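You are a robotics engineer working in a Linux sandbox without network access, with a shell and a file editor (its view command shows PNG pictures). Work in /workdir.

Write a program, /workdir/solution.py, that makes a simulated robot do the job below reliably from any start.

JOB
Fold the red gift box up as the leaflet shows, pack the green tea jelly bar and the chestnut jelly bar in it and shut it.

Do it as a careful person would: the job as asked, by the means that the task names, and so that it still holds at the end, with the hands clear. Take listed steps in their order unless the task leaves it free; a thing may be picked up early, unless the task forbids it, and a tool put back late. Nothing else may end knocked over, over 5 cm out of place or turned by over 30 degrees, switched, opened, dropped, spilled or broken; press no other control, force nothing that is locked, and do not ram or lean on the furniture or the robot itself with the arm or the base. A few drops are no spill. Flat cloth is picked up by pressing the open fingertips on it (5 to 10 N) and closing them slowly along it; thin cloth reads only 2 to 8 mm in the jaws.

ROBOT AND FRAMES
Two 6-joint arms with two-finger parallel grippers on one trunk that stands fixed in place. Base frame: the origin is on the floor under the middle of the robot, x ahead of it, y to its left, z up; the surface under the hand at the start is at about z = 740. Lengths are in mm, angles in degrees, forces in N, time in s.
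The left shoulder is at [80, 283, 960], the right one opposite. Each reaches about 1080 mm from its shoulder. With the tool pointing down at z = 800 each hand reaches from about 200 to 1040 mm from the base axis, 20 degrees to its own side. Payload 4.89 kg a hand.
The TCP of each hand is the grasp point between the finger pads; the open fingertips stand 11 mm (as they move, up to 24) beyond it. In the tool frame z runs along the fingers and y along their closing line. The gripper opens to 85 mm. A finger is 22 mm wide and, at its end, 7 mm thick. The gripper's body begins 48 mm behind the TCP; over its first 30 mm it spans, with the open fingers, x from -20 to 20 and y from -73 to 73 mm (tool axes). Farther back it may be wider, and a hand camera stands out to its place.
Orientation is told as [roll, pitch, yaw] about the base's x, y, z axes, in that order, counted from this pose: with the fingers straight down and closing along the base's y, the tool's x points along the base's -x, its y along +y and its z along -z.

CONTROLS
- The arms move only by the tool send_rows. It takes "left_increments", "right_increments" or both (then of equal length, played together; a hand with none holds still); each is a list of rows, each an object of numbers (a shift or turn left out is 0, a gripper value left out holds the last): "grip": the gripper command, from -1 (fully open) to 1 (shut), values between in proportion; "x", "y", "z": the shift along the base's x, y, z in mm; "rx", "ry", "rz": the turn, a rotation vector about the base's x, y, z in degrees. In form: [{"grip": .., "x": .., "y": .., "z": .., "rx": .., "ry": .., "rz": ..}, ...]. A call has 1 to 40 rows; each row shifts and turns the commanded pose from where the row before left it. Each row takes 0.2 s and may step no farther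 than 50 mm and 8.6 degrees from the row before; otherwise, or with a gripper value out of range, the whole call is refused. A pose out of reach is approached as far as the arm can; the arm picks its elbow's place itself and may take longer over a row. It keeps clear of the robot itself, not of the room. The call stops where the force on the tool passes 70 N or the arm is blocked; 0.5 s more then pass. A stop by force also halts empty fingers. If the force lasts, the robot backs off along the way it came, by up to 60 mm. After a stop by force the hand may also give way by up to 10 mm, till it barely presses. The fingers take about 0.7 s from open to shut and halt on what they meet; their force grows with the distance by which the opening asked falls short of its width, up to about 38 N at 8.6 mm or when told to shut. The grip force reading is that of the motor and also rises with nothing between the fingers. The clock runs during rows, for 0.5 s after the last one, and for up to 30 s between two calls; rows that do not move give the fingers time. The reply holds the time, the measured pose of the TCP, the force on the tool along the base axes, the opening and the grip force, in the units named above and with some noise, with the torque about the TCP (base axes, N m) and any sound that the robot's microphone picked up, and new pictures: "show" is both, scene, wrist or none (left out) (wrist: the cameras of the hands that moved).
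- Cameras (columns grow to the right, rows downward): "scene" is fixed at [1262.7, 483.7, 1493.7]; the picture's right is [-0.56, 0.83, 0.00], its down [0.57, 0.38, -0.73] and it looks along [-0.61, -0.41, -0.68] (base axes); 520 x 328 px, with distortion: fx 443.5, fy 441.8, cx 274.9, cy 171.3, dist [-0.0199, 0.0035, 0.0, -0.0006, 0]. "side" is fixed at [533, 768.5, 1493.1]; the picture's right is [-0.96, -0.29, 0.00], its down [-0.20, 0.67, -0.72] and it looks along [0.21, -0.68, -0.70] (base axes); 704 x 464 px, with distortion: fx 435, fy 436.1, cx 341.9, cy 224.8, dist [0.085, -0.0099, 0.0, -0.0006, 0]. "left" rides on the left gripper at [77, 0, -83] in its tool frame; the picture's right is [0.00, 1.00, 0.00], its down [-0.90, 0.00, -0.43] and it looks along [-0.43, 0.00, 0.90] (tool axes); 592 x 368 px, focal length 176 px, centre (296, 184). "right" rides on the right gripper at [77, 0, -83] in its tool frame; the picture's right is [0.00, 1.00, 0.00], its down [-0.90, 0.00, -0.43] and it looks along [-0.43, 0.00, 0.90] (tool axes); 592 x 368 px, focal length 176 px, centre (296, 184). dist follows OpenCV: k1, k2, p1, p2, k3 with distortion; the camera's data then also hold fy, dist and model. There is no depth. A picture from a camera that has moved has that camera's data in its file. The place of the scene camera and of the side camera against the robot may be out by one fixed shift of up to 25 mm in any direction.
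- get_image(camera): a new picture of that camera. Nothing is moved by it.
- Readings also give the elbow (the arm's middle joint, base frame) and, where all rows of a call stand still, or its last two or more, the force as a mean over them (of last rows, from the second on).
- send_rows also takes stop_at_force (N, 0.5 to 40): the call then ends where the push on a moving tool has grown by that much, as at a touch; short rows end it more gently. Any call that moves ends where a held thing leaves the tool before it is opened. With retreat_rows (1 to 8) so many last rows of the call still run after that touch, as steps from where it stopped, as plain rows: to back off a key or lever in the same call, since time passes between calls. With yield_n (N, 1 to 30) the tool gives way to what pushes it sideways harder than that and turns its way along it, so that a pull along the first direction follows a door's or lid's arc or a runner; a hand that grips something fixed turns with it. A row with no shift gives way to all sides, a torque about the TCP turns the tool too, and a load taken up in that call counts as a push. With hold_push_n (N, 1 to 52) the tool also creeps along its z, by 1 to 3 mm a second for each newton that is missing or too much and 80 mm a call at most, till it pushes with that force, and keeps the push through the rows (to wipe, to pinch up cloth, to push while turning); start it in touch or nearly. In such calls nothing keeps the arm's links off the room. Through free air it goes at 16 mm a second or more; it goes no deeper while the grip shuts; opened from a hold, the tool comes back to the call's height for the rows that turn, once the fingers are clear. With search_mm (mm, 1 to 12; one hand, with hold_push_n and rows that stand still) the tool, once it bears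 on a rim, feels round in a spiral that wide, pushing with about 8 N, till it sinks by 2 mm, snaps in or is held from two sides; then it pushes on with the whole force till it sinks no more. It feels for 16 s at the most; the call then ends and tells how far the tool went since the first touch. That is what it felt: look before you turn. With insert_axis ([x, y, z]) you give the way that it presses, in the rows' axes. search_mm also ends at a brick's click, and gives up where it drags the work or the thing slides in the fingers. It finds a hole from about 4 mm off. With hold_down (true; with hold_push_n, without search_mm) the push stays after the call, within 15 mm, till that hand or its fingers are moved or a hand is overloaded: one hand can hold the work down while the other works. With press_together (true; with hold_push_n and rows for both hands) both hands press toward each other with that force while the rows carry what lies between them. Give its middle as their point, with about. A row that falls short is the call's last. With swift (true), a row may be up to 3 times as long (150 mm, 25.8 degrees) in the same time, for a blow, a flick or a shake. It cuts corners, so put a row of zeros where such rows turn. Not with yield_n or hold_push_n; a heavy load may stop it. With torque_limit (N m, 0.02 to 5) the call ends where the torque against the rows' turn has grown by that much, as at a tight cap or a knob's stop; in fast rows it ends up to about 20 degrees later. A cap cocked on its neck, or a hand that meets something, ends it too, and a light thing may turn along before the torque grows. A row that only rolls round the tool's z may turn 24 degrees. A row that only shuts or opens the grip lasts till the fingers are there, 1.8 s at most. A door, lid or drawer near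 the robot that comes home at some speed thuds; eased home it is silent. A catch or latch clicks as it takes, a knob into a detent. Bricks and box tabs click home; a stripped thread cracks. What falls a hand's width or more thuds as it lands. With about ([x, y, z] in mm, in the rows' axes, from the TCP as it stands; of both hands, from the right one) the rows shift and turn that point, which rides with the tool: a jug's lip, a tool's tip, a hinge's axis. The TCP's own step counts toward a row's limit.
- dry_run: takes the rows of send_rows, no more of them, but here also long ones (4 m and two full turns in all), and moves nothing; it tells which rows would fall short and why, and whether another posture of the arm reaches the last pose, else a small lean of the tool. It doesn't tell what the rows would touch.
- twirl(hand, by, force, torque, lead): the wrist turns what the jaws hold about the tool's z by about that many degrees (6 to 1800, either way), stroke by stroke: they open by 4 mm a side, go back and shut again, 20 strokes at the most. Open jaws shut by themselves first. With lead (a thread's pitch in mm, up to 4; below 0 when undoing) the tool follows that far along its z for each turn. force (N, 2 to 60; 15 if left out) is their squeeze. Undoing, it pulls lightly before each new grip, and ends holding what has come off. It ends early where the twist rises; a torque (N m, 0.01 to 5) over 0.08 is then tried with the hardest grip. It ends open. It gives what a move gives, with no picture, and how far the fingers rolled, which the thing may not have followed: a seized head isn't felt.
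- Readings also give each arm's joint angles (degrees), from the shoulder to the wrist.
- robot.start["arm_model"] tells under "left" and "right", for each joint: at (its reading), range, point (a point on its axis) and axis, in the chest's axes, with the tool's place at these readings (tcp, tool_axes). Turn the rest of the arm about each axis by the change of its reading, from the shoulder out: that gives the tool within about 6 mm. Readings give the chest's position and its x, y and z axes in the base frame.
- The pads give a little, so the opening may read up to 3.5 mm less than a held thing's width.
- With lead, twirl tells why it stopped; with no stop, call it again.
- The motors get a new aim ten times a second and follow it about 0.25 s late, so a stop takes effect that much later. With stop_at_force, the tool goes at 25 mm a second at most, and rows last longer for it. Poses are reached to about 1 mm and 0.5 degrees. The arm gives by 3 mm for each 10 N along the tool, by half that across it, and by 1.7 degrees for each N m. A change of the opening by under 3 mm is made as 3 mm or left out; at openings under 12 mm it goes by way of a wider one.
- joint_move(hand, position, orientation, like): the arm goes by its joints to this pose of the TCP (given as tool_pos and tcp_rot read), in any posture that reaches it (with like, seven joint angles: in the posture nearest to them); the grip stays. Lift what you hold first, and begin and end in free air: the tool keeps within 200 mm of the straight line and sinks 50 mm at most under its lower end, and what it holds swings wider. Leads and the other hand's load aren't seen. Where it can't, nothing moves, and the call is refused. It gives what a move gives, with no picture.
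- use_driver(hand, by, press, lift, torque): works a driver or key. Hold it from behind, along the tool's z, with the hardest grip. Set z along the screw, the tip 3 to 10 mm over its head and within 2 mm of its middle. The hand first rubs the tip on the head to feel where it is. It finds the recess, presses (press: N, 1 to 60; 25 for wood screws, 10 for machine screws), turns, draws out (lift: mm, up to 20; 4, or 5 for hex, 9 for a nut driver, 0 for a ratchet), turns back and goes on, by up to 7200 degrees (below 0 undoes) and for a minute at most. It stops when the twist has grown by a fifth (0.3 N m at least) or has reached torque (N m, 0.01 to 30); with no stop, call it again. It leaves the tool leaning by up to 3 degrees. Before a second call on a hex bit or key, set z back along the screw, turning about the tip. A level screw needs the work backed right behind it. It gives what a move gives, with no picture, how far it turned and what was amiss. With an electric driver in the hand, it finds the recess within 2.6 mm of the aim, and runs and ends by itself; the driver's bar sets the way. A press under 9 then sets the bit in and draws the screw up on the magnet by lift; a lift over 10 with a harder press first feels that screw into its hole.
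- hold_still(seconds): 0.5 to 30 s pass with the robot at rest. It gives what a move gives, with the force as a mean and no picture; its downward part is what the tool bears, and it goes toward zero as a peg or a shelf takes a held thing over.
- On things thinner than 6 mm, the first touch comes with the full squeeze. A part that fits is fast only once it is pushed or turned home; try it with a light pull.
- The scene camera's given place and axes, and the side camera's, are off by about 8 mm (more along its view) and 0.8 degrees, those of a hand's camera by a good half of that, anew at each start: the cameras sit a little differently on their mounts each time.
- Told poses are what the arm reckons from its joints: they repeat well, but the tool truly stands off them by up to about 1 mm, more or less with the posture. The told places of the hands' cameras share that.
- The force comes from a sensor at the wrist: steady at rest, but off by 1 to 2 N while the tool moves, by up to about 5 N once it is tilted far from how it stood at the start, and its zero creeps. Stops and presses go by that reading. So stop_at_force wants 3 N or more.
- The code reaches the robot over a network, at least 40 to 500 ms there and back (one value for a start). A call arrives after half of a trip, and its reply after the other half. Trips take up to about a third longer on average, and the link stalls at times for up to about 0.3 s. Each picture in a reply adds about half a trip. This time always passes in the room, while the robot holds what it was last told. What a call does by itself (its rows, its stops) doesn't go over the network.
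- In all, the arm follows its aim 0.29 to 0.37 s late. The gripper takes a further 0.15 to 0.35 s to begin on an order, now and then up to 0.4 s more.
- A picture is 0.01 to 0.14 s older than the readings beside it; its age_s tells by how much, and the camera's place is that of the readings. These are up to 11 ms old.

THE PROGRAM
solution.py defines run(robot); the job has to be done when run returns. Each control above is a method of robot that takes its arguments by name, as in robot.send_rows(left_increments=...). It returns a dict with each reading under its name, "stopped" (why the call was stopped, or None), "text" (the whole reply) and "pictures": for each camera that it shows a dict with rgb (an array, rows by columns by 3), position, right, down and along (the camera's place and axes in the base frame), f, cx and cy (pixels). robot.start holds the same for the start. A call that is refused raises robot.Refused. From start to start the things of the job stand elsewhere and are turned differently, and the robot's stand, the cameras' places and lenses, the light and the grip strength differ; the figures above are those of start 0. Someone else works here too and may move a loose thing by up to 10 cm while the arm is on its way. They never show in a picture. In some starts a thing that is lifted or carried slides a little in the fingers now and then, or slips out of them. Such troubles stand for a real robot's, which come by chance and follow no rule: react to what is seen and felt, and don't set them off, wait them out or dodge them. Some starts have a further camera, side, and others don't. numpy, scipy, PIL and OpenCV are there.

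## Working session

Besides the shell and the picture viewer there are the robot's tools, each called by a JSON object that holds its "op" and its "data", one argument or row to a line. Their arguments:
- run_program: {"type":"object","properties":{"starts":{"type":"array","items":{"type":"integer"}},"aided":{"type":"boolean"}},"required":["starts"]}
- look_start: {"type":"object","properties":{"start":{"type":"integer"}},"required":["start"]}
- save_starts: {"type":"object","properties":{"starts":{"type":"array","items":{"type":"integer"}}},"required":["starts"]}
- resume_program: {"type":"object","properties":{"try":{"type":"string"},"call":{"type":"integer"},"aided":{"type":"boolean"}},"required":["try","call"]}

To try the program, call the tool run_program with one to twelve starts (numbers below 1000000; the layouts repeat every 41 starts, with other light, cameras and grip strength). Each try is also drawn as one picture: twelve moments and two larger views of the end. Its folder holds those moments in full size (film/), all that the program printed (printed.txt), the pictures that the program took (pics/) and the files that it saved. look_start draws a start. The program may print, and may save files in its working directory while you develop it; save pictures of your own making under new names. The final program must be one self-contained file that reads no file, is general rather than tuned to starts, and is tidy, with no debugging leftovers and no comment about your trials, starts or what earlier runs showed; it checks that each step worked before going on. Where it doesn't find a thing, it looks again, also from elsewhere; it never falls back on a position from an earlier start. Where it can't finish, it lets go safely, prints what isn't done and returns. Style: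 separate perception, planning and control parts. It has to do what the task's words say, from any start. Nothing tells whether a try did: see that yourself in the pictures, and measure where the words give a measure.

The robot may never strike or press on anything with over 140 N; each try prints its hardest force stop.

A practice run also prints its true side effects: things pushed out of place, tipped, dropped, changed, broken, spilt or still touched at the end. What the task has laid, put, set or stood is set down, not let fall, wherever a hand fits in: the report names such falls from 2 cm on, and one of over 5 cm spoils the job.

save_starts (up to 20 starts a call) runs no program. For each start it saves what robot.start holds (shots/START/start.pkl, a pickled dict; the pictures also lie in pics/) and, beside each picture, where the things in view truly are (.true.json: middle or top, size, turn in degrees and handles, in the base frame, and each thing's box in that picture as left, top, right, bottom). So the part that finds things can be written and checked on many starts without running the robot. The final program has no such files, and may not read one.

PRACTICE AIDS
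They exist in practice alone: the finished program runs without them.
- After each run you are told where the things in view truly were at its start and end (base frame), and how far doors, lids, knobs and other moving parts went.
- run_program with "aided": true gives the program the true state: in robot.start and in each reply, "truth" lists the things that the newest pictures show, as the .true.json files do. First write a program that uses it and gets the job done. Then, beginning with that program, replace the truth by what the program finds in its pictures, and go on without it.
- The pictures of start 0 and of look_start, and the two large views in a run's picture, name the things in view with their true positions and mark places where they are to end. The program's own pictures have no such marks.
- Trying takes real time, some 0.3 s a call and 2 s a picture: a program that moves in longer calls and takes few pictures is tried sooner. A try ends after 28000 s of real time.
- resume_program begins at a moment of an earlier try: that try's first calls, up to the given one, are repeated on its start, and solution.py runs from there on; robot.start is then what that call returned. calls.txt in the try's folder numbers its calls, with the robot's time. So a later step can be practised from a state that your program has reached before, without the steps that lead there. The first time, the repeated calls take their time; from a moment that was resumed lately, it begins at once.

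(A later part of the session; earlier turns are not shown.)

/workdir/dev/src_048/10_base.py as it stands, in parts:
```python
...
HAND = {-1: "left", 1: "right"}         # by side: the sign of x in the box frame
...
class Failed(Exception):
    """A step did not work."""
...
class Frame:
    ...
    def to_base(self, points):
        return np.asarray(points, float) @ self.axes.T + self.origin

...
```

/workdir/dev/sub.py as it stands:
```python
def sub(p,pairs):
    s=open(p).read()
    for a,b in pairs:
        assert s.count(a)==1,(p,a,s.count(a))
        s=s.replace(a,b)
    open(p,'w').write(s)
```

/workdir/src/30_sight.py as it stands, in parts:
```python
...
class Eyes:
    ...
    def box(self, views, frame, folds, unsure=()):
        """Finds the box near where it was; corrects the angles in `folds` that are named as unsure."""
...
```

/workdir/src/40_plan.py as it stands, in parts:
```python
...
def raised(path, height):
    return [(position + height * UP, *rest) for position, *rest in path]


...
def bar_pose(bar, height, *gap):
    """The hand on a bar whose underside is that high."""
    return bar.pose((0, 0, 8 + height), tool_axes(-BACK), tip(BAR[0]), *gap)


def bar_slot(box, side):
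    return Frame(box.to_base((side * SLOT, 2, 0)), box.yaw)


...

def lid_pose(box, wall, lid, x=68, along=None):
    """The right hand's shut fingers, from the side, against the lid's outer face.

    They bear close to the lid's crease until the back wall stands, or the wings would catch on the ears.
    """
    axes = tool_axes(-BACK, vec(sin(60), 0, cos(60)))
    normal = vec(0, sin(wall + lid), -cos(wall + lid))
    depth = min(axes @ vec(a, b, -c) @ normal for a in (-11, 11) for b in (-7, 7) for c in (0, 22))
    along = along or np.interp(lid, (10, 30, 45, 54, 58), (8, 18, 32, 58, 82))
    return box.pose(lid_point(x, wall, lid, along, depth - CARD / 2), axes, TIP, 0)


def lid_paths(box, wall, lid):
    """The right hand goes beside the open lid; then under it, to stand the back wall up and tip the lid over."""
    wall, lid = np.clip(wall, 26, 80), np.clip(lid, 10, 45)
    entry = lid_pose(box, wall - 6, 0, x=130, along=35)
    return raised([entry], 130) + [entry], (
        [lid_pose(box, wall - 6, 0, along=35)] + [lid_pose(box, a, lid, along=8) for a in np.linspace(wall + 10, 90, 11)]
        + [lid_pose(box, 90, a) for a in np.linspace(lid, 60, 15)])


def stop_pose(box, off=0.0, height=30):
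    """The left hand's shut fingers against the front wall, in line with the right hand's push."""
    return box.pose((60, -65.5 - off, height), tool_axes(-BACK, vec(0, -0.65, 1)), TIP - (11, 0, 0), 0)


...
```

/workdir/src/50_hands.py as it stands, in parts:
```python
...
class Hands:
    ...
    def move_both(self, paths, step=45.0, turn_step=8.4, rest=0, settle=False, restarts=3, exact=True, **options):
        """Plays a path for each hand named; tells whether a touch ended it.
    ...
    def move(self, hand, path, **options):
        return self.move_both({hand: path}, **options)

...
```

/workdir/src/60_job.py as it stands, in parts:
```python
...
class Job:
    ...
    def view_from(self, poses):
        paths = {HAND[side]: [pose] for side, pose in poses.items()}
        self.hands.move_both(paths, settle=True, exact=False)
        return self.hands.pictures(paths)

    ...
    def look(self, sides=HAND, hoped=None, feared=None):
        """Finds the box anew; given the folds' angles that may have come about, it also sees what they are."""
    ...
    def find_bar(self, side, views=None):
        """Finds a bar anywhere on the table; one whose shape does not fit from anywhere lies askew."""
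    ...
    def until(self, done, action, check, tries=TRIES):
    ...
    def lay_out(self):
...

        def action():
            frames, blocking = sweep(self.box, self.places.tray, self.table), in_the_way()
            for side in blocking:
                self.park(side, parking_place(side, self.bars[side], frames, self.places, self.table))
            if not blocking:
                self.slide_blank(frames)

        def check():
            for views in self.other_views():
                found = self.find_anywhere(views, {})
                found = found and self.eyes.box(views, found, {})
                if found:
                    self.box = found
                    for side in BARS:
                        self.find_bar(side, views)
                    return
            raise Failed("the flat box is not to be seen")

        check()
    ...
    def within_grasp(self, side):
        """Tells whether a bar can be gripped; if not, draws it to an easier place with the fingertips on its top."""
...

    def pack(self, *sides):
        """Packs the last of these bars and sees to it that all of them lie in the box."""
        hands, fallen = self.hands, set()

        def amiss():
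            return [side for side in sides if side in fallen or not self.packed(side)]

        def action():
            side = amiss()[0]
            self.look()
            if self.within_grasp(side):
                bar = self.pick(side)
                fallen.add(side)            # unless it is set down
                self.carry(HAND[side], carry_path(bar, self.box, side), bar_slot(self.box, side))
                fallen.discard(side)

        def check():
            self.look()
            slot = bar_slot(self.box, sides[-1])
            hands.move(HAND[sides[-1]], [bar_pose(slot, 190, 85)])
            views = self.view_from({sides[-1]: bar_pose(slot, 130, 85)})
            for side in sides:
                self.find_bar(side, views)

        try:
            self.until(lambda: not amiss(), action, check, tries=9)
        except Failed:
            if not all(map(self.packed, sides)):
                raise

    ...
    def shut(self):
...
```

```bash
cd /workdir && cat dev/mkt.sh dev/build.sh; cat dev/mkt.sh >/dev/null; dev/mkt.sh 051_start1 13 <<'E'
def test(job):
    hands=job.hands
    job.look(); box=job.box
    beside, over = lid_paths(box, job.folds["back wall"], job.folds["lid"])
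    hands.move_both({"right": beside, "left": [stop_pose(box, 25, 150), stop_pose(box, 15)]}, settle=True)
    hands.move("left", [stop_pose(box)], step=8)
    job.spy.watch=['left','scene']
    for i in range(0,len(over),2):
        hands.move("right", over[i:i+2], step=20)
    return False
E
cat runs/051_start1/state13.txt | cut -c1-10
```

```text
#!/bin/bash
# mkt.sh RUN state < test source (defines test(job))
cd /workdir; read n st < runs/$1/state$2.txt; echo "resume $1 at call $n"
(cat -; printf '\ndef run(robot):\n    dev_run(robot,"%s",call=%s,test=test)\n' "$st" $n) | dev/build.sh
#!/bin/bash
cd /workdir; cat src/[1-6]*.py dev/dbg.py - > solution.py; python3 -m py_compile solution.py
resume 051_start1 at call 290
290 eJzt3X
```

{"op": "resume_program", "data": {
  "try": "051_start1",
  "call": 290,
  "aided": true
}}

```text
start 1: the program ran to its end; ended at 562 s after 47 calls; force stops 0; side effects: gift box front is still touched; gift box lid is still touched; picture: runs/052_start1/film.png
truly, at the start (base frame, mm): red gift box middle [577.0, -79.0, 741.0], turned 119.0 degrees; green tea jelly bar middle [592.0, 279.0, 751.0], turned -162.0 degrees; red gift box inside top [576.0, -79.0, 742.0], turned 119.0 degrees; chestnut jelly bar middle [812.0, -312.0, 751.0], turned 91.0 degrees; red gift box left back ear middle [555.0, -224.0, 741.0], turned to 0.0 degrees (shut 90.0, open 0.0); red gift box left side middle [634.0, -181.0, 741.0], turned to -0.0 degrees (shut 90.0, open 0.0); red gift box left lid wing middle [470.0, -260.0, 741.0], turned to 0.0 degrees (shut 90.0, open 0.0); red gift box back wall middle [498.0, -122.0, 741.0], turned to -0.0 degrees (shut 90.0, open 0.0); red gift box lid middle [422.0, -164.0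, 741.0], turned to 0.0 degrees (shut 90.0, open 0.0); red gift box left front ear middle [714.0, -137.0, 741.0], turned to -0.0 degrees (shut 90.0, open 0.0); red gift box lid flap middle [349.0, -204.0, 741.0], turned to -0.0 degrees (shut 90.0, open 0.0); red gift box front wall middle [657.0, -35.0, 741.0], turned to -0.0 degrees (shut 90.0, open 0.0); red gift box right front ear middle [602.0, 68.0, 741.0], turned to -0.0 degrees (shut 90.0, open 0.0); red gift box wall top middle [682.0, -21.0, 741.0], turned to -0.0 degrees (shut 90.0, open 0.0); red gift box right back ear middle [442.0, -19.0, 741.0], turned to 0.0 degrees (shut 90.0, open 0.0); red gift box right lid wing middle [367.0, -72.0, 741.0], turned to 0.0 degrees (shut 90.0, open 0.0)
truly, at the end (base frame, mm): red gift box middle [565.0, -5.0, 741.0], turned -95.0 degrees; green tea jelly bar middle [573.0, 30.0, 753.0], turned -95.0 degrees; red gift box inside top [566.0, -5.0, 742.0], turned -95.0 degrees; chestnut jelly bar middle [564.0, -40.0, 753.0], turned 86.0 degrees; red gift box right front ear middle [498.0, -62.0, 767.0], turned to 89.7 degrees (shut 90.0, open 0.0); red gift box right lid wing middle [556.0, -93.0, 810.0], turned to 87.3 degrees (shut 90.0, open 0.0); red gift box wall top middle [503.0, 0.0, 793.0], turned to 87.6 degrees (shut 90.0, open 0.0); red gift box front wall middle [500.0, 0.0, 767.0], turned to 90.0 degrees (shut 90.0, open 0.0); red gift box inner wall middle [506.0, -1.0, 767.0], turned to 91.5 degrees (shut 90.0, open 0.0); red gift box right side middle [557.0, -96.0, 767.0], turned to 89.2 degrees (shut 90.0, open 0.0); red gift box lid flap middle [505.0, -1.0, 847.0], turned to 56.9 degrees (shut 90.0, open 0.0); red gift box lid middle [577.0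, -6.0, 825.0], turned to 58.1 degrees (shut 90.0, open 0.0); red gift box right back ear middle [620.0, -74.0, 767.0], turned to 92.7 degrees (shut 90.0, open 0.0); red gift box left front ear middle [508.0, 62.0, 767.0], turned to 89.8 degrees (shut 90.0, open 0.0); red gift box back wall middle [629.0, -11.0, 767.0], turned to 90.5 degrees (shut 90.0, open 0.0); red gift box left lid wing middle [571.0, 83.0, 810.0], turned to 87.3 degrees (shut 90.0, open 0.0)
truly, parts that move: red gift box left back ear turns from 90 (shut) to 0 (open) degrees: 0 at the start, -36 to 95.4 on the way, 95 at the end; red gift box left side turns from 90 (shut) to 0 (open) degrees: -0 at the start, -0 to 91.5 on the way, 89.1 at the end; red gift box left lid wing turns from 90 (shut) to 0 (open) degrees: 0 at the start, 0 to 87.3 on the way, 87.3 at the end; red gift box back wall turns from 90 (shut) to 0 (open) degrees: -0 at the start, -1.2 to 90.8 on the way, 90.5 at the end; red gift box lid turns from 90 (shut) to 0 (open) degrees: 0 at the start, -1.5 to 58.1 on the way, 58.1 at the end; red gift box left front ear turns from 90 (shut) to 0 (open) degrees: -0 at the start, -33.1 to 140.8 on the way, 89.8 at the end; red gift box lid flap turns from 90 (shut) to 0 (open) degrees: -0 at the start, -0 to 57.6 on the way, 56.9 at the end; red gift box front wall turns from 90 (shut) to 0 (open) degrees: -0 at the start, -0.1 to 90.5 on the way, 90 at the end
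```

```bash
cd /workdir && grep -v get_image runs/052_start1/log.txt | cut -c1-200
```

```text
291 t=537.4 l[14] [584.4, 117.1, 975.1] F[0.5, 0.7, -1.9] g0.0/23.9 r[14] [584.3, -126.8, 975.1] F[-0.8, -0.9, -0.3] g0.0/25.2 
  look293 [564.2  -4. ] -94.0 a=0.89 err[-0.8  1. ] 0.0 
294 t=542.0 l[17] [458.0, -56.1, 783.3] F[0.0, 0.6, -0.3] g0.0/24.2 r[17] [706.6, -164.9, 762.1] F[-1.2, -2.6, -0.1] g0.0/25.2 
295 t=543.1 l[2] [472.4, -57.8, 783.6] F[-0.4, 0.3, -0.3] g0.0/24.1 (r F[-1.1, -2.7, -0.1]) 
296 t=545.0 (l F[0.3, 0.9, -0.5]) r[6] [684.6, -101.6, 774.4] F[-1.4, -2.3, 0.0] g0.0/24.9 
     T LF=90 RF=90 LB=89 RB=89 RS=89 FW=90 WT=88 IW=91 BW=42 FL=57 RW=86 [565.0, -5.0, 741.0] -94.0 gaps None None
299 t=546.3 (l F[0.0, 0.7, -0.6]) r[2] [678.2, -101.5, 786.1] F[-0.8, -2.9, -1.0] g0.0/24.6 
     T LF=90 RF=90 LB=89 RB=89 RS=89 FW=90 WT=88 IW=91 BW=52 FL=57 RW=86 [565.0, -5.0, 741.0] -94.0 gaps None None
302 t=547.6 (l F[-0.1, 0.7, -0.5]) r[2] [669.0, -100.8, 796.5] F[-1.1, -2.2, -0.8] g0.0/24.9 
     T LF=90 RF=90 LB=89 RB=89 RS=89 FW=90 WT=88 IW=91 BW=61 FL=57 RW=86 [565.0, -5.0, 741.0] -94.0 gaps None None
305 t=549.0 (l F[-0.4, 0.8, -0.5]) r[2] [657.8, -100.0, 804.9] F[-0.8, -2.7, -0.6] g0.0/25.3 
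     T LF=90 RF=90 LB=89 RB=89 RS=89 FW=90 WT=88 IW=91 BW=72 FL=57 RW=86 [565.0, -5.0, 741.0] -94.0 gaps None None
308 t=550.3 (l F[0.0, 0.9, -0.5]) r[2] [643.9, -99.0, 811.1] F[-0.7, -2.9, -0.6] g0.0/25.0 
     T LF=90 RF=90 LB=89 RB=89 RS=89 FW=90 WT=88 IW=91 BW=83 LID=2 FL=57 RW=86 [565.0, -5.0, 741.0] -94.0 gaps None None
311 t=551.6 (l F[-1.8, 1.3, -0.3]) r[2] [633.4, -98.6, 814.0] F[1.4, -3.0, -1.3] g0.0/25.0 
     T LF=90 RF=90 LB=90 RB=90 RS=89 FW=90 WT=88 IW=91 BW=90 LID=2 FL=57 RW=86 [565.0, -5.0, 741.0] -94.0 gaps None None
314 t=552.9 (l F[-3.1, 1.7, 0.0]) r[2] [632.6, -98.1, 817.1] F[1.3, -2.8, -1.6] g0.0/25.1 
     T LF=91 RF=91 LB=90 RB=90 RS=89 FW=90 WT=88 IW=91 BW=90 LID=3 FL=57 RW=86 [565.0, -5.0, 742.0] -94.0 gaps None None
317 t=554.2 (l F[-3.5, 1.5, -0.3]) r[2] [630.5, -97.5, 821.5] F[1.8, -3.2, -1.3] g0.0/25.2 
     T LF=91 RF=91 LB=90 RB=90 RS=89 FW=90 WT=88 IW=91 BW=90 LID=4 FL=57 RW=86 [565.0, -5.0, 744.0] -94.0 gaps None None
320 t=555.6 (l F[-6.0, 1.6, -0.6]) r[2] [627.5, -97.8, 825.9] F[4.1, -2.2, -0.3] g0.0/25.3 
     T LF=91 RF=91 LB=91 RB=91 RS=89 FW=90 WT=88 IW=91 BW=91 LID=7 FL=57 RW=86 [565.0, -5.0, 746.0] -94.0 gaps None None
323 t=556.9 (l F[-9.0, 2.2, 0.0]) r[2] [622.5, -97.8, 831.5] F[8.6, -3.2, 2.6] g0.0/25.2 
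     T LF=91 RF=91 LB=95 RB=98 RS=89 FW=90 WT=88 IW=91 BW=91 LID=14 FL=57 RW=86 [565.0, -5.0, 749.0] -94.0 gaps None None
326 t=558.2 (l F[-13.4, 2.9, 0.0]) r[2] [615.4, -97.7, 836.7] F[10.3, -3.5, 2.6] g0.0/25.1 
     T LF=91 RF=91 LB=95 RB=98 RS=89 FW=90 WT=88 IW=91 BW=91 LID=33 FL=57 RW=86 [564.0, -5.0, 753.0] -95.0 gaps None None
329 t=559.5 (l F[-1.8, 1.0, -0.2]) r[2] [596.9, -95.4, 843.3] F[0.2, -2.3, 0.5] g0.0/24.7 
     T LF=90 RF=90 LB=95 RB=96 RS=89 FW=90 WT=88 IW=92 BW=91 LID=46 FL=57 RW=86 [565.0, -5.0, 741.0] -95.0 gaps None None
332 t=561.0 (l F[-1.3, 0.9, -0.1]) r[2] [568.5, -93.6, 854.5] F[-1.6, -1.9, 0.5] g0.0/24.8 
     T LF=90 RF=90 RB=93 RS=89 FW=90 WT=88 IW=92 BW=90 LID=55 FL=57 LW=87 RW=87 [565.0, -5.0, 741.0] -95.0 gaps None None
335 t=562.1 (l F[-1.1, 1.1, -0.4]) r[1] [557.5, -92.7, 855.8] F[-0.8, -2.2, 0.6] g0.0/24.8 
     T LF=90 RF=90 RB=93 RS=89 FW=90 WT=88 IW=92 BW=90 LID=58 FL=57 LW=87 RW=87 [565.0, -5.0, 741.0] -95.0 gaps None None
```

```bash
cd /workdir && cp -r src dev/src_051 && python - <<'E'
import sys; sys.path.insert(0,'dev')
from sub import sub
sub('src/40_plan.py',[
('''def lid_pose(box, wall, lid, x=68, along=None):
    """The right hand's shut fingers, from the side, against the lid's outer face.

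    They bear close to the lid's crease until the back wall stands, or the wings would catch on the ears.
    """
''','''def lid_pose(box, wall, lid, along=82, x=68):
    """The right hand's shut fingers, from the side, against the lid's outer face."""
'''),
('''    along = along or np.interp(lid, (10, 30, 45, 54, 58), (8, 18, 32, 58, 82))
''',''),
('''    """The right hand goes beside the open lid; then under it, to stand the back wall up and tip the lid over."""
    wall, lid = np.clip(wall, 26, 80), np.clip(lid, 10, 45)
    entry = lid_pose(box, wall - 6, 0, x=130, along=35)
    return raised([entry], 130) + [entry], (
        [lid_pose(box, wall - 6, 0, along=35)] + [lid_pose(box, a, lid, along=8) for a in np.linspace(wall + 10, 90, 11)]
        + [lid_pose(box, 90, a) for a in np.linspace(lid, 60, 15)])
''','''    """The right hand goes beside the open lid; then under it, to stand the back wall up and tip the lid over.

    The fingers bear near the lid's crease, or the wings would catch on the ears, and slide outward only
    once the lid leans well over, or they would lift the box.
    """
    wall, lid = np.clip(wall, 26, 80), np.clip(lid, 15, 45)
    near = np.interp(lid, (20, 35), (28, 8))
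    stages = [(wall - 6, 0, 35), *np.linspace((wall + 10, lid, near), (90, lid, near), 11),
              *np.linspace((90, lid, near), (90, 56, 24), 9), *np.linspace((90, 56, 24), (90, 60, 82), 7)]
    entry = lid_pose(box, *stages[0], x=130)
    return raised([entry], 130) + [entry], [lid_pose(box, *stage) for stage in stages]
''')])
E
dev/mkt.sh 051_start1 13 <<'E'
def test(job):
    hands=job.hands
    job.look(); box=job.box
    beside, over = lid_paths(box, job.folds["back wall"], job.folds["lid"])
    hands.move_both({"right": beside, "left": [stop_pose(box, 25, 150), stop_pose(box, 15)]}, settle=True)
    hands.move("left", [stop_pose(box)], step=8)
    job.spy.watch=['left','scene']
    for i in range(0,len(over),2):
        hands.move("right", over[i:i+2], step=20)
    return False
E
```

```text
resume 051_start1 at call 290
```

{"op": "resume_program", "data": {
  "try": "051_start1",
  "call": 290,
  "aided": true
}}

```text
start 1: the program ran to its end; ended at 562 s after 47 calls; force stops 0; side effects: gift box front is still touched; gift box lid is still touched; picture: runs/053_start1/film.png
truly, at the start (base frame, mm): red gift box middle [577.0, -79.0, 741.0], turned 119.0 degrees; green tea jelly bar middle [592.0, 279.0, 751.0], turned -162.0 degrees; red gift box inside top [576.0, -79.0, 742.0], turned 119.0 degrees; chestnut jelly bar middle [812.0, -312.0, 751.0], turned 91.0 degrees; red gift box left back ear middle [555.0, -224.0, 741.0], turned to 0.0 degrees (shut 90.0, open 0.0); red gift box left side middle [634.0, -181.0, 741.0], turned to -0.0 degrees (shut 90.0, open 0.0); red gift box left lid wing middle [470.0, -260.0, 741.0], turned to 0.0 degrees (shut 90.0, open 0.0); red gift box back wall middle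 [498.0, -122.0, 741.0], turned to -0.0 degrees (shut 90.0, open 0.0); red gift box lid middle [422.0, -164.0, 741.0], turned to 0.0 degrees (shut 90.0, open 0.0); red gift box left front ear middle [714.0, -137.0, 741.0], turned to -0.0 degrees (shut 90.0, open 0.0); red gift box lid flap middle [349.0, -204.0, 741.0], turned to -0.0 degrees (shut 90.0, open 0.0); red gift box front wall middle [657.0, -35.0, 741.0], turned to -0.0 degrees (shut 90.0, open 0.0); red gift box right front ear middle [602.0, 68.0, 741.0], turned to -0.0 degrees (shut 90.0, open 0.0); red gift box wall top middle [682.0, -21.0, 741.0], turned to -0.0 degrees (shut 90.0, open 0.0); red gift box right back ear middle [442.0, -19.0, 741.0], turned to 0.0 degrees (shut 90.0, open 0.0); red gift box right lid wing middle [367.0, -72.0, 741.0], turned to 0.0 degrees (shut 90.0, open 0.0)
truly, at the end (base frame, mm): red gift box middle [564.0, -4.0, 741.0], turned -94.0 degrees; green tea jelly bar middle [572.0, 31.0, 753.0], turned -94.0 degrees; red gift box inside top [565.0, -4.0, 742.0], turned -94.0 degrees; chestnut jelly bar middle [565.0, -39.0, 753.0], turned 86.0 degrees; red gift box right front ear middle [498.0, -62.0, 767.0], turned to 90.5 degrees (shut 90.0, open 0.0); red gift box right lid wing middle [556.0, -93.0, 809.0], turned to 87.3 degrees (shut 90.0, open 0.0); red gift box wall top middle [502.0, 0.0, 793.0], turned to 87.8 degrees (shut 90.0, open 0.0); red gift box front wall middle [500.0, 0.0, 767.0], turned to 90.4 degrees (shut 90.0, open 0.0); red gift box inner wall middle [505.0, 0.0, 767.0], turned to 91.4 degrees (shut 90.0, open 0.0); red gift box right side middle [558.0, -96.0, 767.0], turned to 89.1 degrees (shut 90.0, open 0.0); red gift box lid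 flap middle [504.0, 0.0, 845.0], turned to 57.2 degrees (shut 90.0, open 0.0); red gift box lid middle [576.0, -5.0, 824.0], turned to 59.0 degrees (shut 90.0, open 0.0); red gift box right back ear middle [621.0, -72.0, 767.0], turned to 90.1 degrees (shut 90.0, open 0.0); red gift box back wall middle [628.0, -9.0, 767.0], turned to 90.5 degrees (shut 90.0, open 0.0); red gift box left lid wing middle [569.0, 84.0, 809.0], turned to 87.3 degrees (shut 90.0, open 0.0); red gift box left side middle [570.0, 87.0, 767.0], turned to 89.1 degrees (shut 90.0, open 0.0)
truly, parts that move: red gift box left back ear turns from 90 (shut) to 0 (open) degrees: 0 at the start, 0 to 90.1 on the way, 90.1 at the end; red gift box left side turns from 90 (shut) to 0 (open) degrees: -0 at the start, -0 to 89.1 on the way, 89.1 at the end; red gift box left lid wing turns from 90 (shut) to 0 (open) degrees: 0 at the start, 0 to 87.3 on the way, 87.3 at the end; red gift box back wall turns from 90 (shut) to 0 (open) degrees: -0 at the start, -0 to 90.5 on the way, 90.5 at the end; red gift box lid turns from 90 (shut) to 0 (open) degrees: 0 at the start, -1.5 to 59 on the way, 59 at the end; red gift box left front ear turns from 90 (shut) to 0 (open) degrees: -0 at the start, -0 to -0 on the way, -0 at the end; red gift box lid flap turns from 90 (shut) to 0 (open) degrees: -0 at the start, -0 to 57.3 on the way, 57.2 at the end; red gift box front wall turns from 90 (shut) to 0 (open) degrees: -0 at the start, -0 to 90.5 on the way, 90.4 at the end
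```

```bash
cd /workdir && grep -v get_image runs/053_start1/log.txt | cut -c1-200
```

```text
291 t=537.4 l[14] [584.1, 117.3, 975.2] F[0.5, 1.0, -1.4] g0.0/24.4 r[14] [584.1, -126.7, 975.1] F[-0.8, -0.9, -0.5] g0.0/25.2 
  look293 [564.   -3.9] -94.0 a=0.89 err[-1.   1.1] 0.0 
294 t=541.9 l[17] [457.8, -55.3, 782.9] F[-0.2, 0.9, -0.2] g0.0/24.1 r[17] [706.4, -165.1, 762.3] F[-1.1, -2.3, 0.0] g0.0/24.9 
295 t=543.0 l[2] [472.9, -58.5, 783.4] F[0.0, 0.8, -0.2] g0.0/24.2 (r F[-1.2, -2.2, 0.1]) 
296 t=544.9 (l F[0.1, 1.1, 0.0]) r[6] [697.6, -102.4, 791.5] F[-1.4, -2.8, 0.3] g0.0/25.2 
     T LB=89 RB=89 LS=89 RS=89 FW=90 WT=88 IW=91 BW=45 FL=57 LW=87 RW=86 [565.0, -4.0, 741.0] -94.0 gaps None None
299 t=546.2 (l F[0.1, 1.4, -0.1]) r[2] [687.3, -101.1, 805.6] F[-0.8, -2.5, -0.7] g0.0/25.1 
     T LB=89 RB=89 LS=89 RS=89 FW=90 WT=88 IW=91 BW=55 FL=57 LW=87 RW=86 [565.0, -4.0, 741.0] -94.0 gaps None None
302 t=547.5 (l F[-0.1, 1.3, -0.1]) r[2] [674.2, -100.5, 817.0] F[-0.9, -2.5, -0.7] g0.0/24.9 
     T LB=89 RB=89 LS=89 RS=89 FW=90 WT=88 IW=91 BW=64 FL=57 LW=87 RW=86 [565.0, -4.0, 741.0] -94.0 gaps None None
305 t=548.8 (l F[0.1, 1.0, 0.1]) r[2] [657.9, -99.6, 826.2] F[-0.9, -2.3, -0.7] g0.0/25.3 
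     T LB=89 RB=89 LS=89 RS=89 FW=90 WT=88 IW=91 BW=75 LID=2 FL=57 LW=87 RW=86 [565.0, -4.0, 741.0] -94.0 gaps None None
308 t=550.1 (l F[0.0, 1.1, 0.2]) r[2] [641.7, -97.9, 831.6] F[-0.5, -2.9, -0.5] g0.0/25.0 
     T LB=89 RB=89 LS=89 RS=89 FW=90 WT=88 IW=91 BW=85 LID=3 FL=57 LW=87 RW=86 [565.0, -4.0, 741.0] -94.0 gaps None None
311 t=551.5 (l F[-1.7, 2.3, 0.2]) r[2] [628.0, -98.0, 833.8] F[1.7, -3.8, -0.6] g0.0/25.0 
     T LB=90 RB=90 LS=89 RS=89 FW=90 WT=88 IW=91 BW=90 LID=12 FL=57 LW=87 RW=86 [564.0, -4.0, 741.0] -94.0 gaps None None
314 t=552.8 (l F[-2.6, 2.2, 0.0]) r[2] [626.0, -97.6, 834.0] F[2.5, -4.0, -0.6] g0.0/25.1 
     T LB=90 RB=90 LS=89 RS=89 FW=90 WT=88 IW=91 BW=90 LID=15 FL=57 LW=87 RW=86 [564.0, -4.0, 741.0] -94.0 gaps None None
317 t=554.1 (l F[-3.4, 2.6, 0.3]) r[2] [621.0, -97.1, 833.1] F[2.5, -3.2, -0.5] g0.0/24.6 
     T LB=90 RB=90 LS=89 RS=89 FW=90 WT=88 IW=91 BW=90 LID=25 FL=57 LW=87 RW=86 [564.0, -4.0, 741.0] -94.0 gaps None None
320 t=555.5 (l F[-2.9, 2.7, 0.2]) r[2] [616.3, -96.6, 832.1] F[1.6, -3.6, 0.9] g0.0/25.2 
     T LB=90 RB=90 LS=89 RS=89 FW=90 WT=88 IW=91 BW=90 LID=35 FL=57 LW=87 RW=86 [564.0, -4.0, 741.0] -94.0 gaps None None
323 t=556.8 (l F[-2.4, 1.8, 0.4]) r[2] [611.3, -96.2, 829.7] F[-0.3, -2.5, 2.5] g0.0/24.6 
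     T LB=90 RB=90 LS=89 RS=89 FW=90 WT=88 IW=91 BW=90 LID=45 FL=57 LW=87 RW=86 [564.0, -4.0, 741.0] -94.0 gaps None None
326 t=558.1 (l F[-2.4, 1.8, 0.0]) r[2] [609.3, -95.9, 827.4] F[0.7, -3.0, 1.1] g0.0/25.4 
     T LB=90 RB=90 LS=89 RS=89 FW=90 WT=88 IW=91 BW=90 LID=51 FL=57 LW=87 RW=87 [564.0, -4.0, 741.0] -94.0 gaps None None
329 t=559.4 (l F[-2.3, 1.6, 0.2]) r[2] [592.0, -94.8, 837.7] F[-0.8, -3.0, 1.5] g0.0/24.6 
     T LB=90 RB=90 LS=89 RS=89 FW=90 WT=88 IW=91 BW=90 LID=55 FL=57 LW=87 RW=87 [564.0, -4.0, 741.0] -94.0 gaps None None
332 t=560.8 (l F[-1.7, 1.1, 0.3]) r[2] [574.6, -93.7, 845.8] F[-0.9, -1.9, -0.5] g0.0/25.3 
     T LB=90 RB=90 LS=89 RS=89 FW=90 WT=88 IW=91 BW=90 LID=58 FL=57 LW=87 RW=87 [564.0, -4.0, 741.0] -94.0 gaps None None
335 t=562.1 (l F[-1.3, 1.2, 0.1]) r[2] [557.1, -92.4, 854.3] F[-0.8, -1.9, 0.8] g0.0/24.9 
     T LB=90 RB=90 LS=89 RS=89 FW=90 WT=88 IW=91 BW=90 LID=59 FL=57 LW=87 RW=87 [564.0, -4.0, 741.0] -94.0 gaps None None
```

```bash
cd /workdir && python - <<'E'
import sys; sys.path.insert(0,'dev')
from sub import sub
sub('src/60_job.py',[
('''        hands, fallen = self.hands, set()

        def amiss():''','''        fallen = set()

        def amiss():'''),
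('''        def check():
            self.look()
            slot = bar_slot(self.box, sides[-1])
            hands.move(HAND[sides[-1]], [bar_pose(slot, 190, 85)])
            views = self.view_from({sides[-1]: bar_pose(slot, 130, 85)})
            for side in sides:
                self.find_bar(side, views)

        try:
            self.until(lambda: not amiss(), action, check, tries=9)
''','''        try:
            self.until(lambda: not amiss(), action, lambda: self.look_inside(sides), tries=9)
'''),
('''    def pack(self, *sides):''','''    def look_inside(self, sides):
        self.look()
        slot = bar_slot(self.box, sides[-1])
        self.hands.move(HAND[sides[-1]], [bar_pose(slot, 190, 85)])
        views = self.view_from({sides[-1]: bar_pose(slot, 130, 85)})
        for side in sides:
            self.find_bar(side, views)

    def pack(self, *sides):'''),
('''        def action():
            self.look()
            box = self.box
            beside, over''','''        def action():
            if self.folds["lid"] > 20 and self.folds["back wall"] < 65:     # it has sprung open again
                self.look_inside((-1, 1))
                self.pack(-1, 1)
            self.look()
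            box = self.box
            beside, over''')])
E
dev/mkt.sh 051_start1 13 <<'E'
def test(job):
    hands=job.hands
    job.look()
    ep=job.easier_place
    job.easier_place=lambda side: job.box.to_base((-38,-9,0))
    job.within_grasp(-1)
    job.easier_place=ep
    mv=hands.move; n=[0]
    def move(hand,path,**k):
        r=mv(hand,path,**k)
        if len(path)>25 and hand=='right' and not n[0]:
            n[0]=1; raise Failed('test')
        return r
    hands.move=move
    job.shut()
    return False
E
```

```text
resume 051_start1 at call 290
```

{"op": "resume_program", "data": {
  "try": "051_start1",
  "call": 290,
  "aided": true
}}

```text
start 1: the program ran to its end; ended at 624 s after 45 calls; force stops 0; side effects: none; picture: runs/054_start1/film.png
truly, at the start (base frame, mm): red gift box middle [577.0, -79.0, 741.0], turned 119.0 degrees; green tea jelly bar middle [592.0, 279.0, 751.0], turned -162.0 degrees; red gift box inside top [576.0, -79.0, 742.0], turned 119.0 degrees; chestnut jelly bar middle [812.0, -312.0, 751.0], turned 91.0 degrees; red gift box left back ear middle [555.0, -224.0, 741.0], turned to 0.0 degrees (shut 90.0, open 0.0); red gift box left side middle [634.0, -181.0, 741.0], turned to -0.0 degrees (shut 90.0, open 0.0); red gift box left lid wing middle [470.0, -260.0, 741.0], turned to 0.0 degrees (shut 90.0, open 0.0); red gift box back wall middle [498.0, -122.0, 741.0], turned to -0.0 degrees (shut 90.0, open 0.0); red gift box lid middle [422.0, -164.0, 741.0], turned to 0.0 degrees (shut 90.0, open 0.0); red gift box left front ear middle [714.0, -137.0, 741.0], turned to -0.0 degrees (shut 90.0, open 0.0); red gift box lid flap middle [349.0, -204.0, 741.0], turned to -0.0 degrees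 (shut 90.0, open 0.0); red gift box front wall middle [657.0, -35.0, 741.0], turned to -0.0 degrees (shut 90.0, open 0.0); red gift box right front ear middle [602.0, 68.0, 741.0], turned to -0.0 degrees (shut 90.0, open 0.0); red gift box wall top middle [682.0, -21.0, 741.0], turned to -0.0 degrees (shut 90.0, open 0.0); red gift box right back ear middle [442.0, -19.0, 741.0], turned to 0.0 degrees (shut 90.0, open 0.0); red gift box right lid wing middle [367.0, -72.0, 741.0], turned to 0.0 degrees (shut 90.0, open 0.0)
truly, at the end (base frame, mm): red gift box middle [555.0, -3.0, 741.0], turned -91.0 degrees; green tea jelly bar middle [562.0, 33.0, 753.0], turned -91.0 degrees; red gift box inside top [557.0, -3.0, 742.0], turned -91.0 degrees; chestnut jelly bar middle [558.0, -37.0, 753.0], turned 89.0 degrees; red gift box right lid wing middle [556.0, -91.0, 772.0], turned to 88.0 degrees (shut 90.0, open 0.0); red gift box left lid wing middle [560.0, 86.0, 772.0], turned to 88.0 degrees (shut 90.0, open 0.0); red gift box right side middle [554.0, -94.0, 767.0], turned to 89.3 degrees (shut 90.0, open 0.0); red gift box left side middle [557.0, 89.0, 767.0], turned to 89.3 degrees (shut 90.0, open 0.0); red gift box right back ear middle [617.0, -67.0, 767.0], turned to 89.5 degrees (shut 90.0, open 0.0); red gift box left back ear middle [619.0, 60.0, 767.0], turned to 89.5 degrees (shut 90.0, open 0.0); red gift box lid middle [561.0, -3.0, 792.0], turned to 92.9 degrees (shut 90.0, open 0.0); red gift box wall top middle [493.0, -1.0, 793.0], turned to 87.7 degrees (shut 90.0, open 0.0); red gift box back wall middle [621.0, -4.0, 767.0], turned to 87.7 degrees (shut 90.0, open 0.0); red gift box lid flap middle [499.0, -1.0, 769.0], turned to 86.9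 degrees (shut 90.0, open 0.0); red gift box inner wall middle [496.0, -1.0, 767.0], turned to 91.5 degrees (shut 90.0, open 0.0); red gift box front wall middle [491.0, -1.0, 767.0], turned to 89.5 degrees (shut 90.0, open 0.0)
truly, parts that move: red gift box left back ear turns from 90 (shut) to 0 (open) degrees: 0 at the start, 0 to 90.1 on the way, 89.5 at the end; red gift box left side turns from 90 (shut) to 0 (open) degrees: -0 at the start, -0 to 89.3 on the way, 89.3 at the end; red gift box left lid wing turns from 90 (shut) to 0 (open) degrees: 0 at the start, 0 to 88 on the way, 88 at the end; red gift box back wall turns from 90 (shut) to 0 (open) degrees: -0 at the start, -0 to 90.5 on the way, 87.7 at the end; red gift box lid turns from 90 (shut) to 0 (open) degrees: 0 at the start, -1.5 to 92.9 on the way, 92.9 at the end; red gift box left front ear turns from 90 (shut) to 0 (open) degrees: -0 at the start, -0 to -0 on the way, -0 at the end; red gift box lid flap turns from 90 (shut) to 0 (open) degrees: -0 at the start, -0 to 106.4 on the way, 86.9 at the end; red gift box front wall turns from 90 (shut) to 0 (open) degrees: -0 at the start, -0 to 90.3 on the way, 89.5 at the end
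Backing off: test
```

```bash
cd /workdir && grep -v get_image runs/054_start1/log.txt | cut -c1-220
```

```text
291 t=537.4 l[14] [584.2, 117.4, 975.1] F[0.5, 0.7, -1.9] g0.0/24.4 r[14] [584.3, -126.6, 975.0] F[-0.8, -0.9, -0.3] g0.0/25.2 
  look293 [564.   -3.8] -94.0 a=0.88 err[-1.   1.2] 0.0 
294 t=541.2 (l F[1.0, 0.5, -1.5]) r[13] [551.1, -113.0, 782.6] F[-0.2, -0.2, -0.4] g0.0/24.8 
295 t=543.1 l[6] [567.0, 35.2, 952.1] F[0.3, 1.1, -0.7] g0.0/24.9 (r F[-0.5, -0.5, 0.2]) 
296 t=544.8 l[5] [566.8, 35.5, 831.6] F[0.4, 0.8, -0.4] g0.0/24.3 (r F[-0.4, 0.3, 0.2]) 
297 t=550.0 l[26] [567.6, 35.0, 790.5] F[0.0, 0.4, -0.2] g0.0/24.1 (r F[-0.4, 0.0, 0.3]) stopped in row 23 (left hand): F
298 t=551.5 l[4] [567.6, 35.0, 790.4] F[-1.4, 1.1, 6.1] g0.0/24.0 (r F[-0.4, 0.1, 0.0]) 
299 t=552.8 l[3] [552.7, 38.4, 790.4] F[3.9, 0.8, 5.6] g0.0/23.7 (r F[-0.4, 0.2, 0.0]) 
300 t=554.5 l[5] [550.5, 38.4, 898.2] F[-0.1, 0.1, -0.8] g0.0/24.4 (r F[-0.3, 0.0, -0.1]) 
301 t=556.3 (l F[0.5, 0.3, -1.0]) r[6] [548.8, -143.1, 952.1] F[0.1, -0.7, 0.1] g0.0/25.4 
302 t=558.2 l[6] [584.5, 117.3, 974.9] F[0.9, 0.7, -1.5] g0.0/23.8 r[6] [584.5, -127.0, 974.5] F[-0.5, -0.9, -0.2] g0.0/24.8 
  look304 [554.6  -1.3] -91.0 a=0.91 err[-1.4  0.7] 0.0 
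305 t=562.7 l[17] [450.0, -60.3, 782.7] F[0.3, 0.6, -0.2] g0.0/23.9 r[17] [705.4, -154.7, 762.5] F[-1.3, -2.7, 0.4] g0.0/24.7 
306 t=563.8 l[2] [465.8, -59.9, 783.7] F[-0.6, 0.6, 0.0] g0.0/24.6 (r F[-1.2, -2.5, 0.4]) 
307 t=570.8 (l F[-2.2, 0.4, 0.2]) r[32] [552.1, -90.6, 855.6] F[-0.8, -1.8, 0.8] g0.0/25.1 
308 t=574.4 l[12] [465.6, -59.8, 929.0] F[-0.3, 0.5, -0.2] g11.9/0.1 r[12] [552.3, -91.1, 929.1] F[-1.5, -2.7, 0.0] g11.9/0.1 
309 t=577.9 l[14] [575.1, 120.2, 975.4] F[0.9, 0.3, -1.7] g0.0/25.0 r[14] [575.2, -123.5, 974.8] F[-1.0, -1.4, 0.0] g0.0/25.3 
  look311 none BW=89/43 LID=91/28 FL=88/58
  look311 [554.4  -1.7] -90.7 a=0.90 err[-1.6  0.3] 0.3 BW=41/43 LID=31/28 FL=57/58
  look311 [554.4  -1.9] -90.8 a=0.60 err[-1.6  0.1] 0.2 BW=58/43 LID=4/28 FL=80/58
312 t=581.2 l[3] [573.8, 120.5, 974.6] F[0.8, 0.7, -1.0] g0.0/24.6 r[3] [573.9, -124.2, 975.0] F[-0.7, -1.0, 0.2] g0.0/24.9 
  look314 [554.3  -1.8] -90.7 a=0.91 err[-1.7  0.2] 0.3 
315 t=584.8 (l F[0.7, 0.9, -0.8]) r[12] [555.4, -36.3, 958.0] F[0.3, 0.2, 0.5] g85.1/0.0 
316 t=586.2 (l F[0.7, 1.1, -1.1]) r[4] [556.2, -36.5, 898.3] F[0.1, 0.1, 0.8] g85.1/0.0 
  bar317 green [560.6  34.8] -89.9 a=1.32 err[-1.4  1.8] 0.1
  bar317 yellow [557.1 -36.4] -90.2 a=1.21 err[-0.9  0.6] -0.2
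318 t=590.0 l[14] [575.0, 119.3, 975.1] F[0.5, 0.6, -1.3] g0.0/24.7 r[14] [574.4, -124.0, 975.2] F[-1.1, -0.4, -0.1] g0.0/20.0 
  look320 [554.4  -1.5] -90.7 a=0.90 err[-1.6  0.5] 0.3 
321 t=594.6 l[17] [450.2, -59.7, 783.3] F[0.1, 0.6, 0.4] g0.0/24.9 r[17] [699.7, -153.8, 783.2] F[-1.7, -2.1, 0.6] g0.0/19.8 
322 t=595.7 l[2] [466.1, -60.4, 783.6] F[-0.1, 0.8, 0.2] g0.0/24.8 (r F[-1.7, -2.2, 0.4]) 
323 t=602.8 (l F[-0.7, 0.3, 0.6]) r[32] [553.3, -90.4, 855.6] F[-0.8, -2.8, 0.3] g0.0/19.7 
324 t=605.4 l[10] [460.1, 6.3, 871.8] F[0.4, 0.2, -0.1] g0.0/25.0 (r F[-1.0, -2.4, 0.4]) 
325 t=607.5 l[7] [489.4, 5.7, 840.0] F[-1.3, -0.6, 0.2] g0.0/25.0 (r F[-0.5, -2.2, 1.2]) 
326 t=609.4 l[6] [479.8, 5.3, 819.8] F[-1.6, 0.7, 0.2] g0.0/21.1 r[6] [541.5, -90.9, 833.6] F[-0.5, -2.6, 1.6] g0.0/19.7 
327 t=610.7 l[3] [446.2, 6.0, 906.7] F[-0.2, 0.9, -0.7] g0.0/25.0 (r F[-1.3, -2.8, 0.5]) 
328 t=613.8 (l F[-0.1, 0.7, -0.7]) r[12] [536.9, -90.7, 810.5] F[-2.1, -2.5, 1.7] g0.0/19.5 
329 t=615.6 (l F[-0.2, 0.4, -0.7]) r[6] [536.6, -91.3, 900.1] F[-1.6, -2.6, -0.1] g0.0/19.8 
330 t=619.1 l[14] [574.2, 119.2, 975.8] F[0.2, 0.6, -1.2] g0.0/25.1 r[14] [574.9, -124.4, 975.9] F[-0.7, -1.3, 0.0] g0.0/19.4 
  look332 [554.1  -1.9] -91.1 a=0.98 err[-0.9  1.1] -0.1 BW=86/88 LID=92/93 FL=88/87
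  look332 none BW=48/88 LID=34/93 FL=48/87
  look332 none BW=41/88 LID=31/93 FL=57/87
333 t=624.0 l[14] [574.6, 220.1, 1128.8] F[0.0, 0.1, -1.0] g85.1/0.0 r[14] [573.4, -220.0, 1128.9] F[0.6, 0.1, 0.5] g85.1/0.2 
```

```bash
cd /workdir && cat src/*.py > solution.py && python -c "import solution" && (python -m pyflakes solution.py 2>/dev/null; awk 'length>120' solution.py | wc -l); for d in runs/04[0-9]_start* runs/05[01]_start*; do if grep -q '== 6' $d/log.txt 2>/dev/null; then echo ${d##*start}; fi; done | sort -n | uniq -c | awk '{printf "%s(%s) ",$2,$1}'
```

```text
0
1(2) 4(2) 8(2) 9(2) 12(2) 13(1) 16(2) 19(2) 20(2) 23(5) 24(1) 25(2) 27(2) 31(3) 32(1) 34(1) 35(1) 
```

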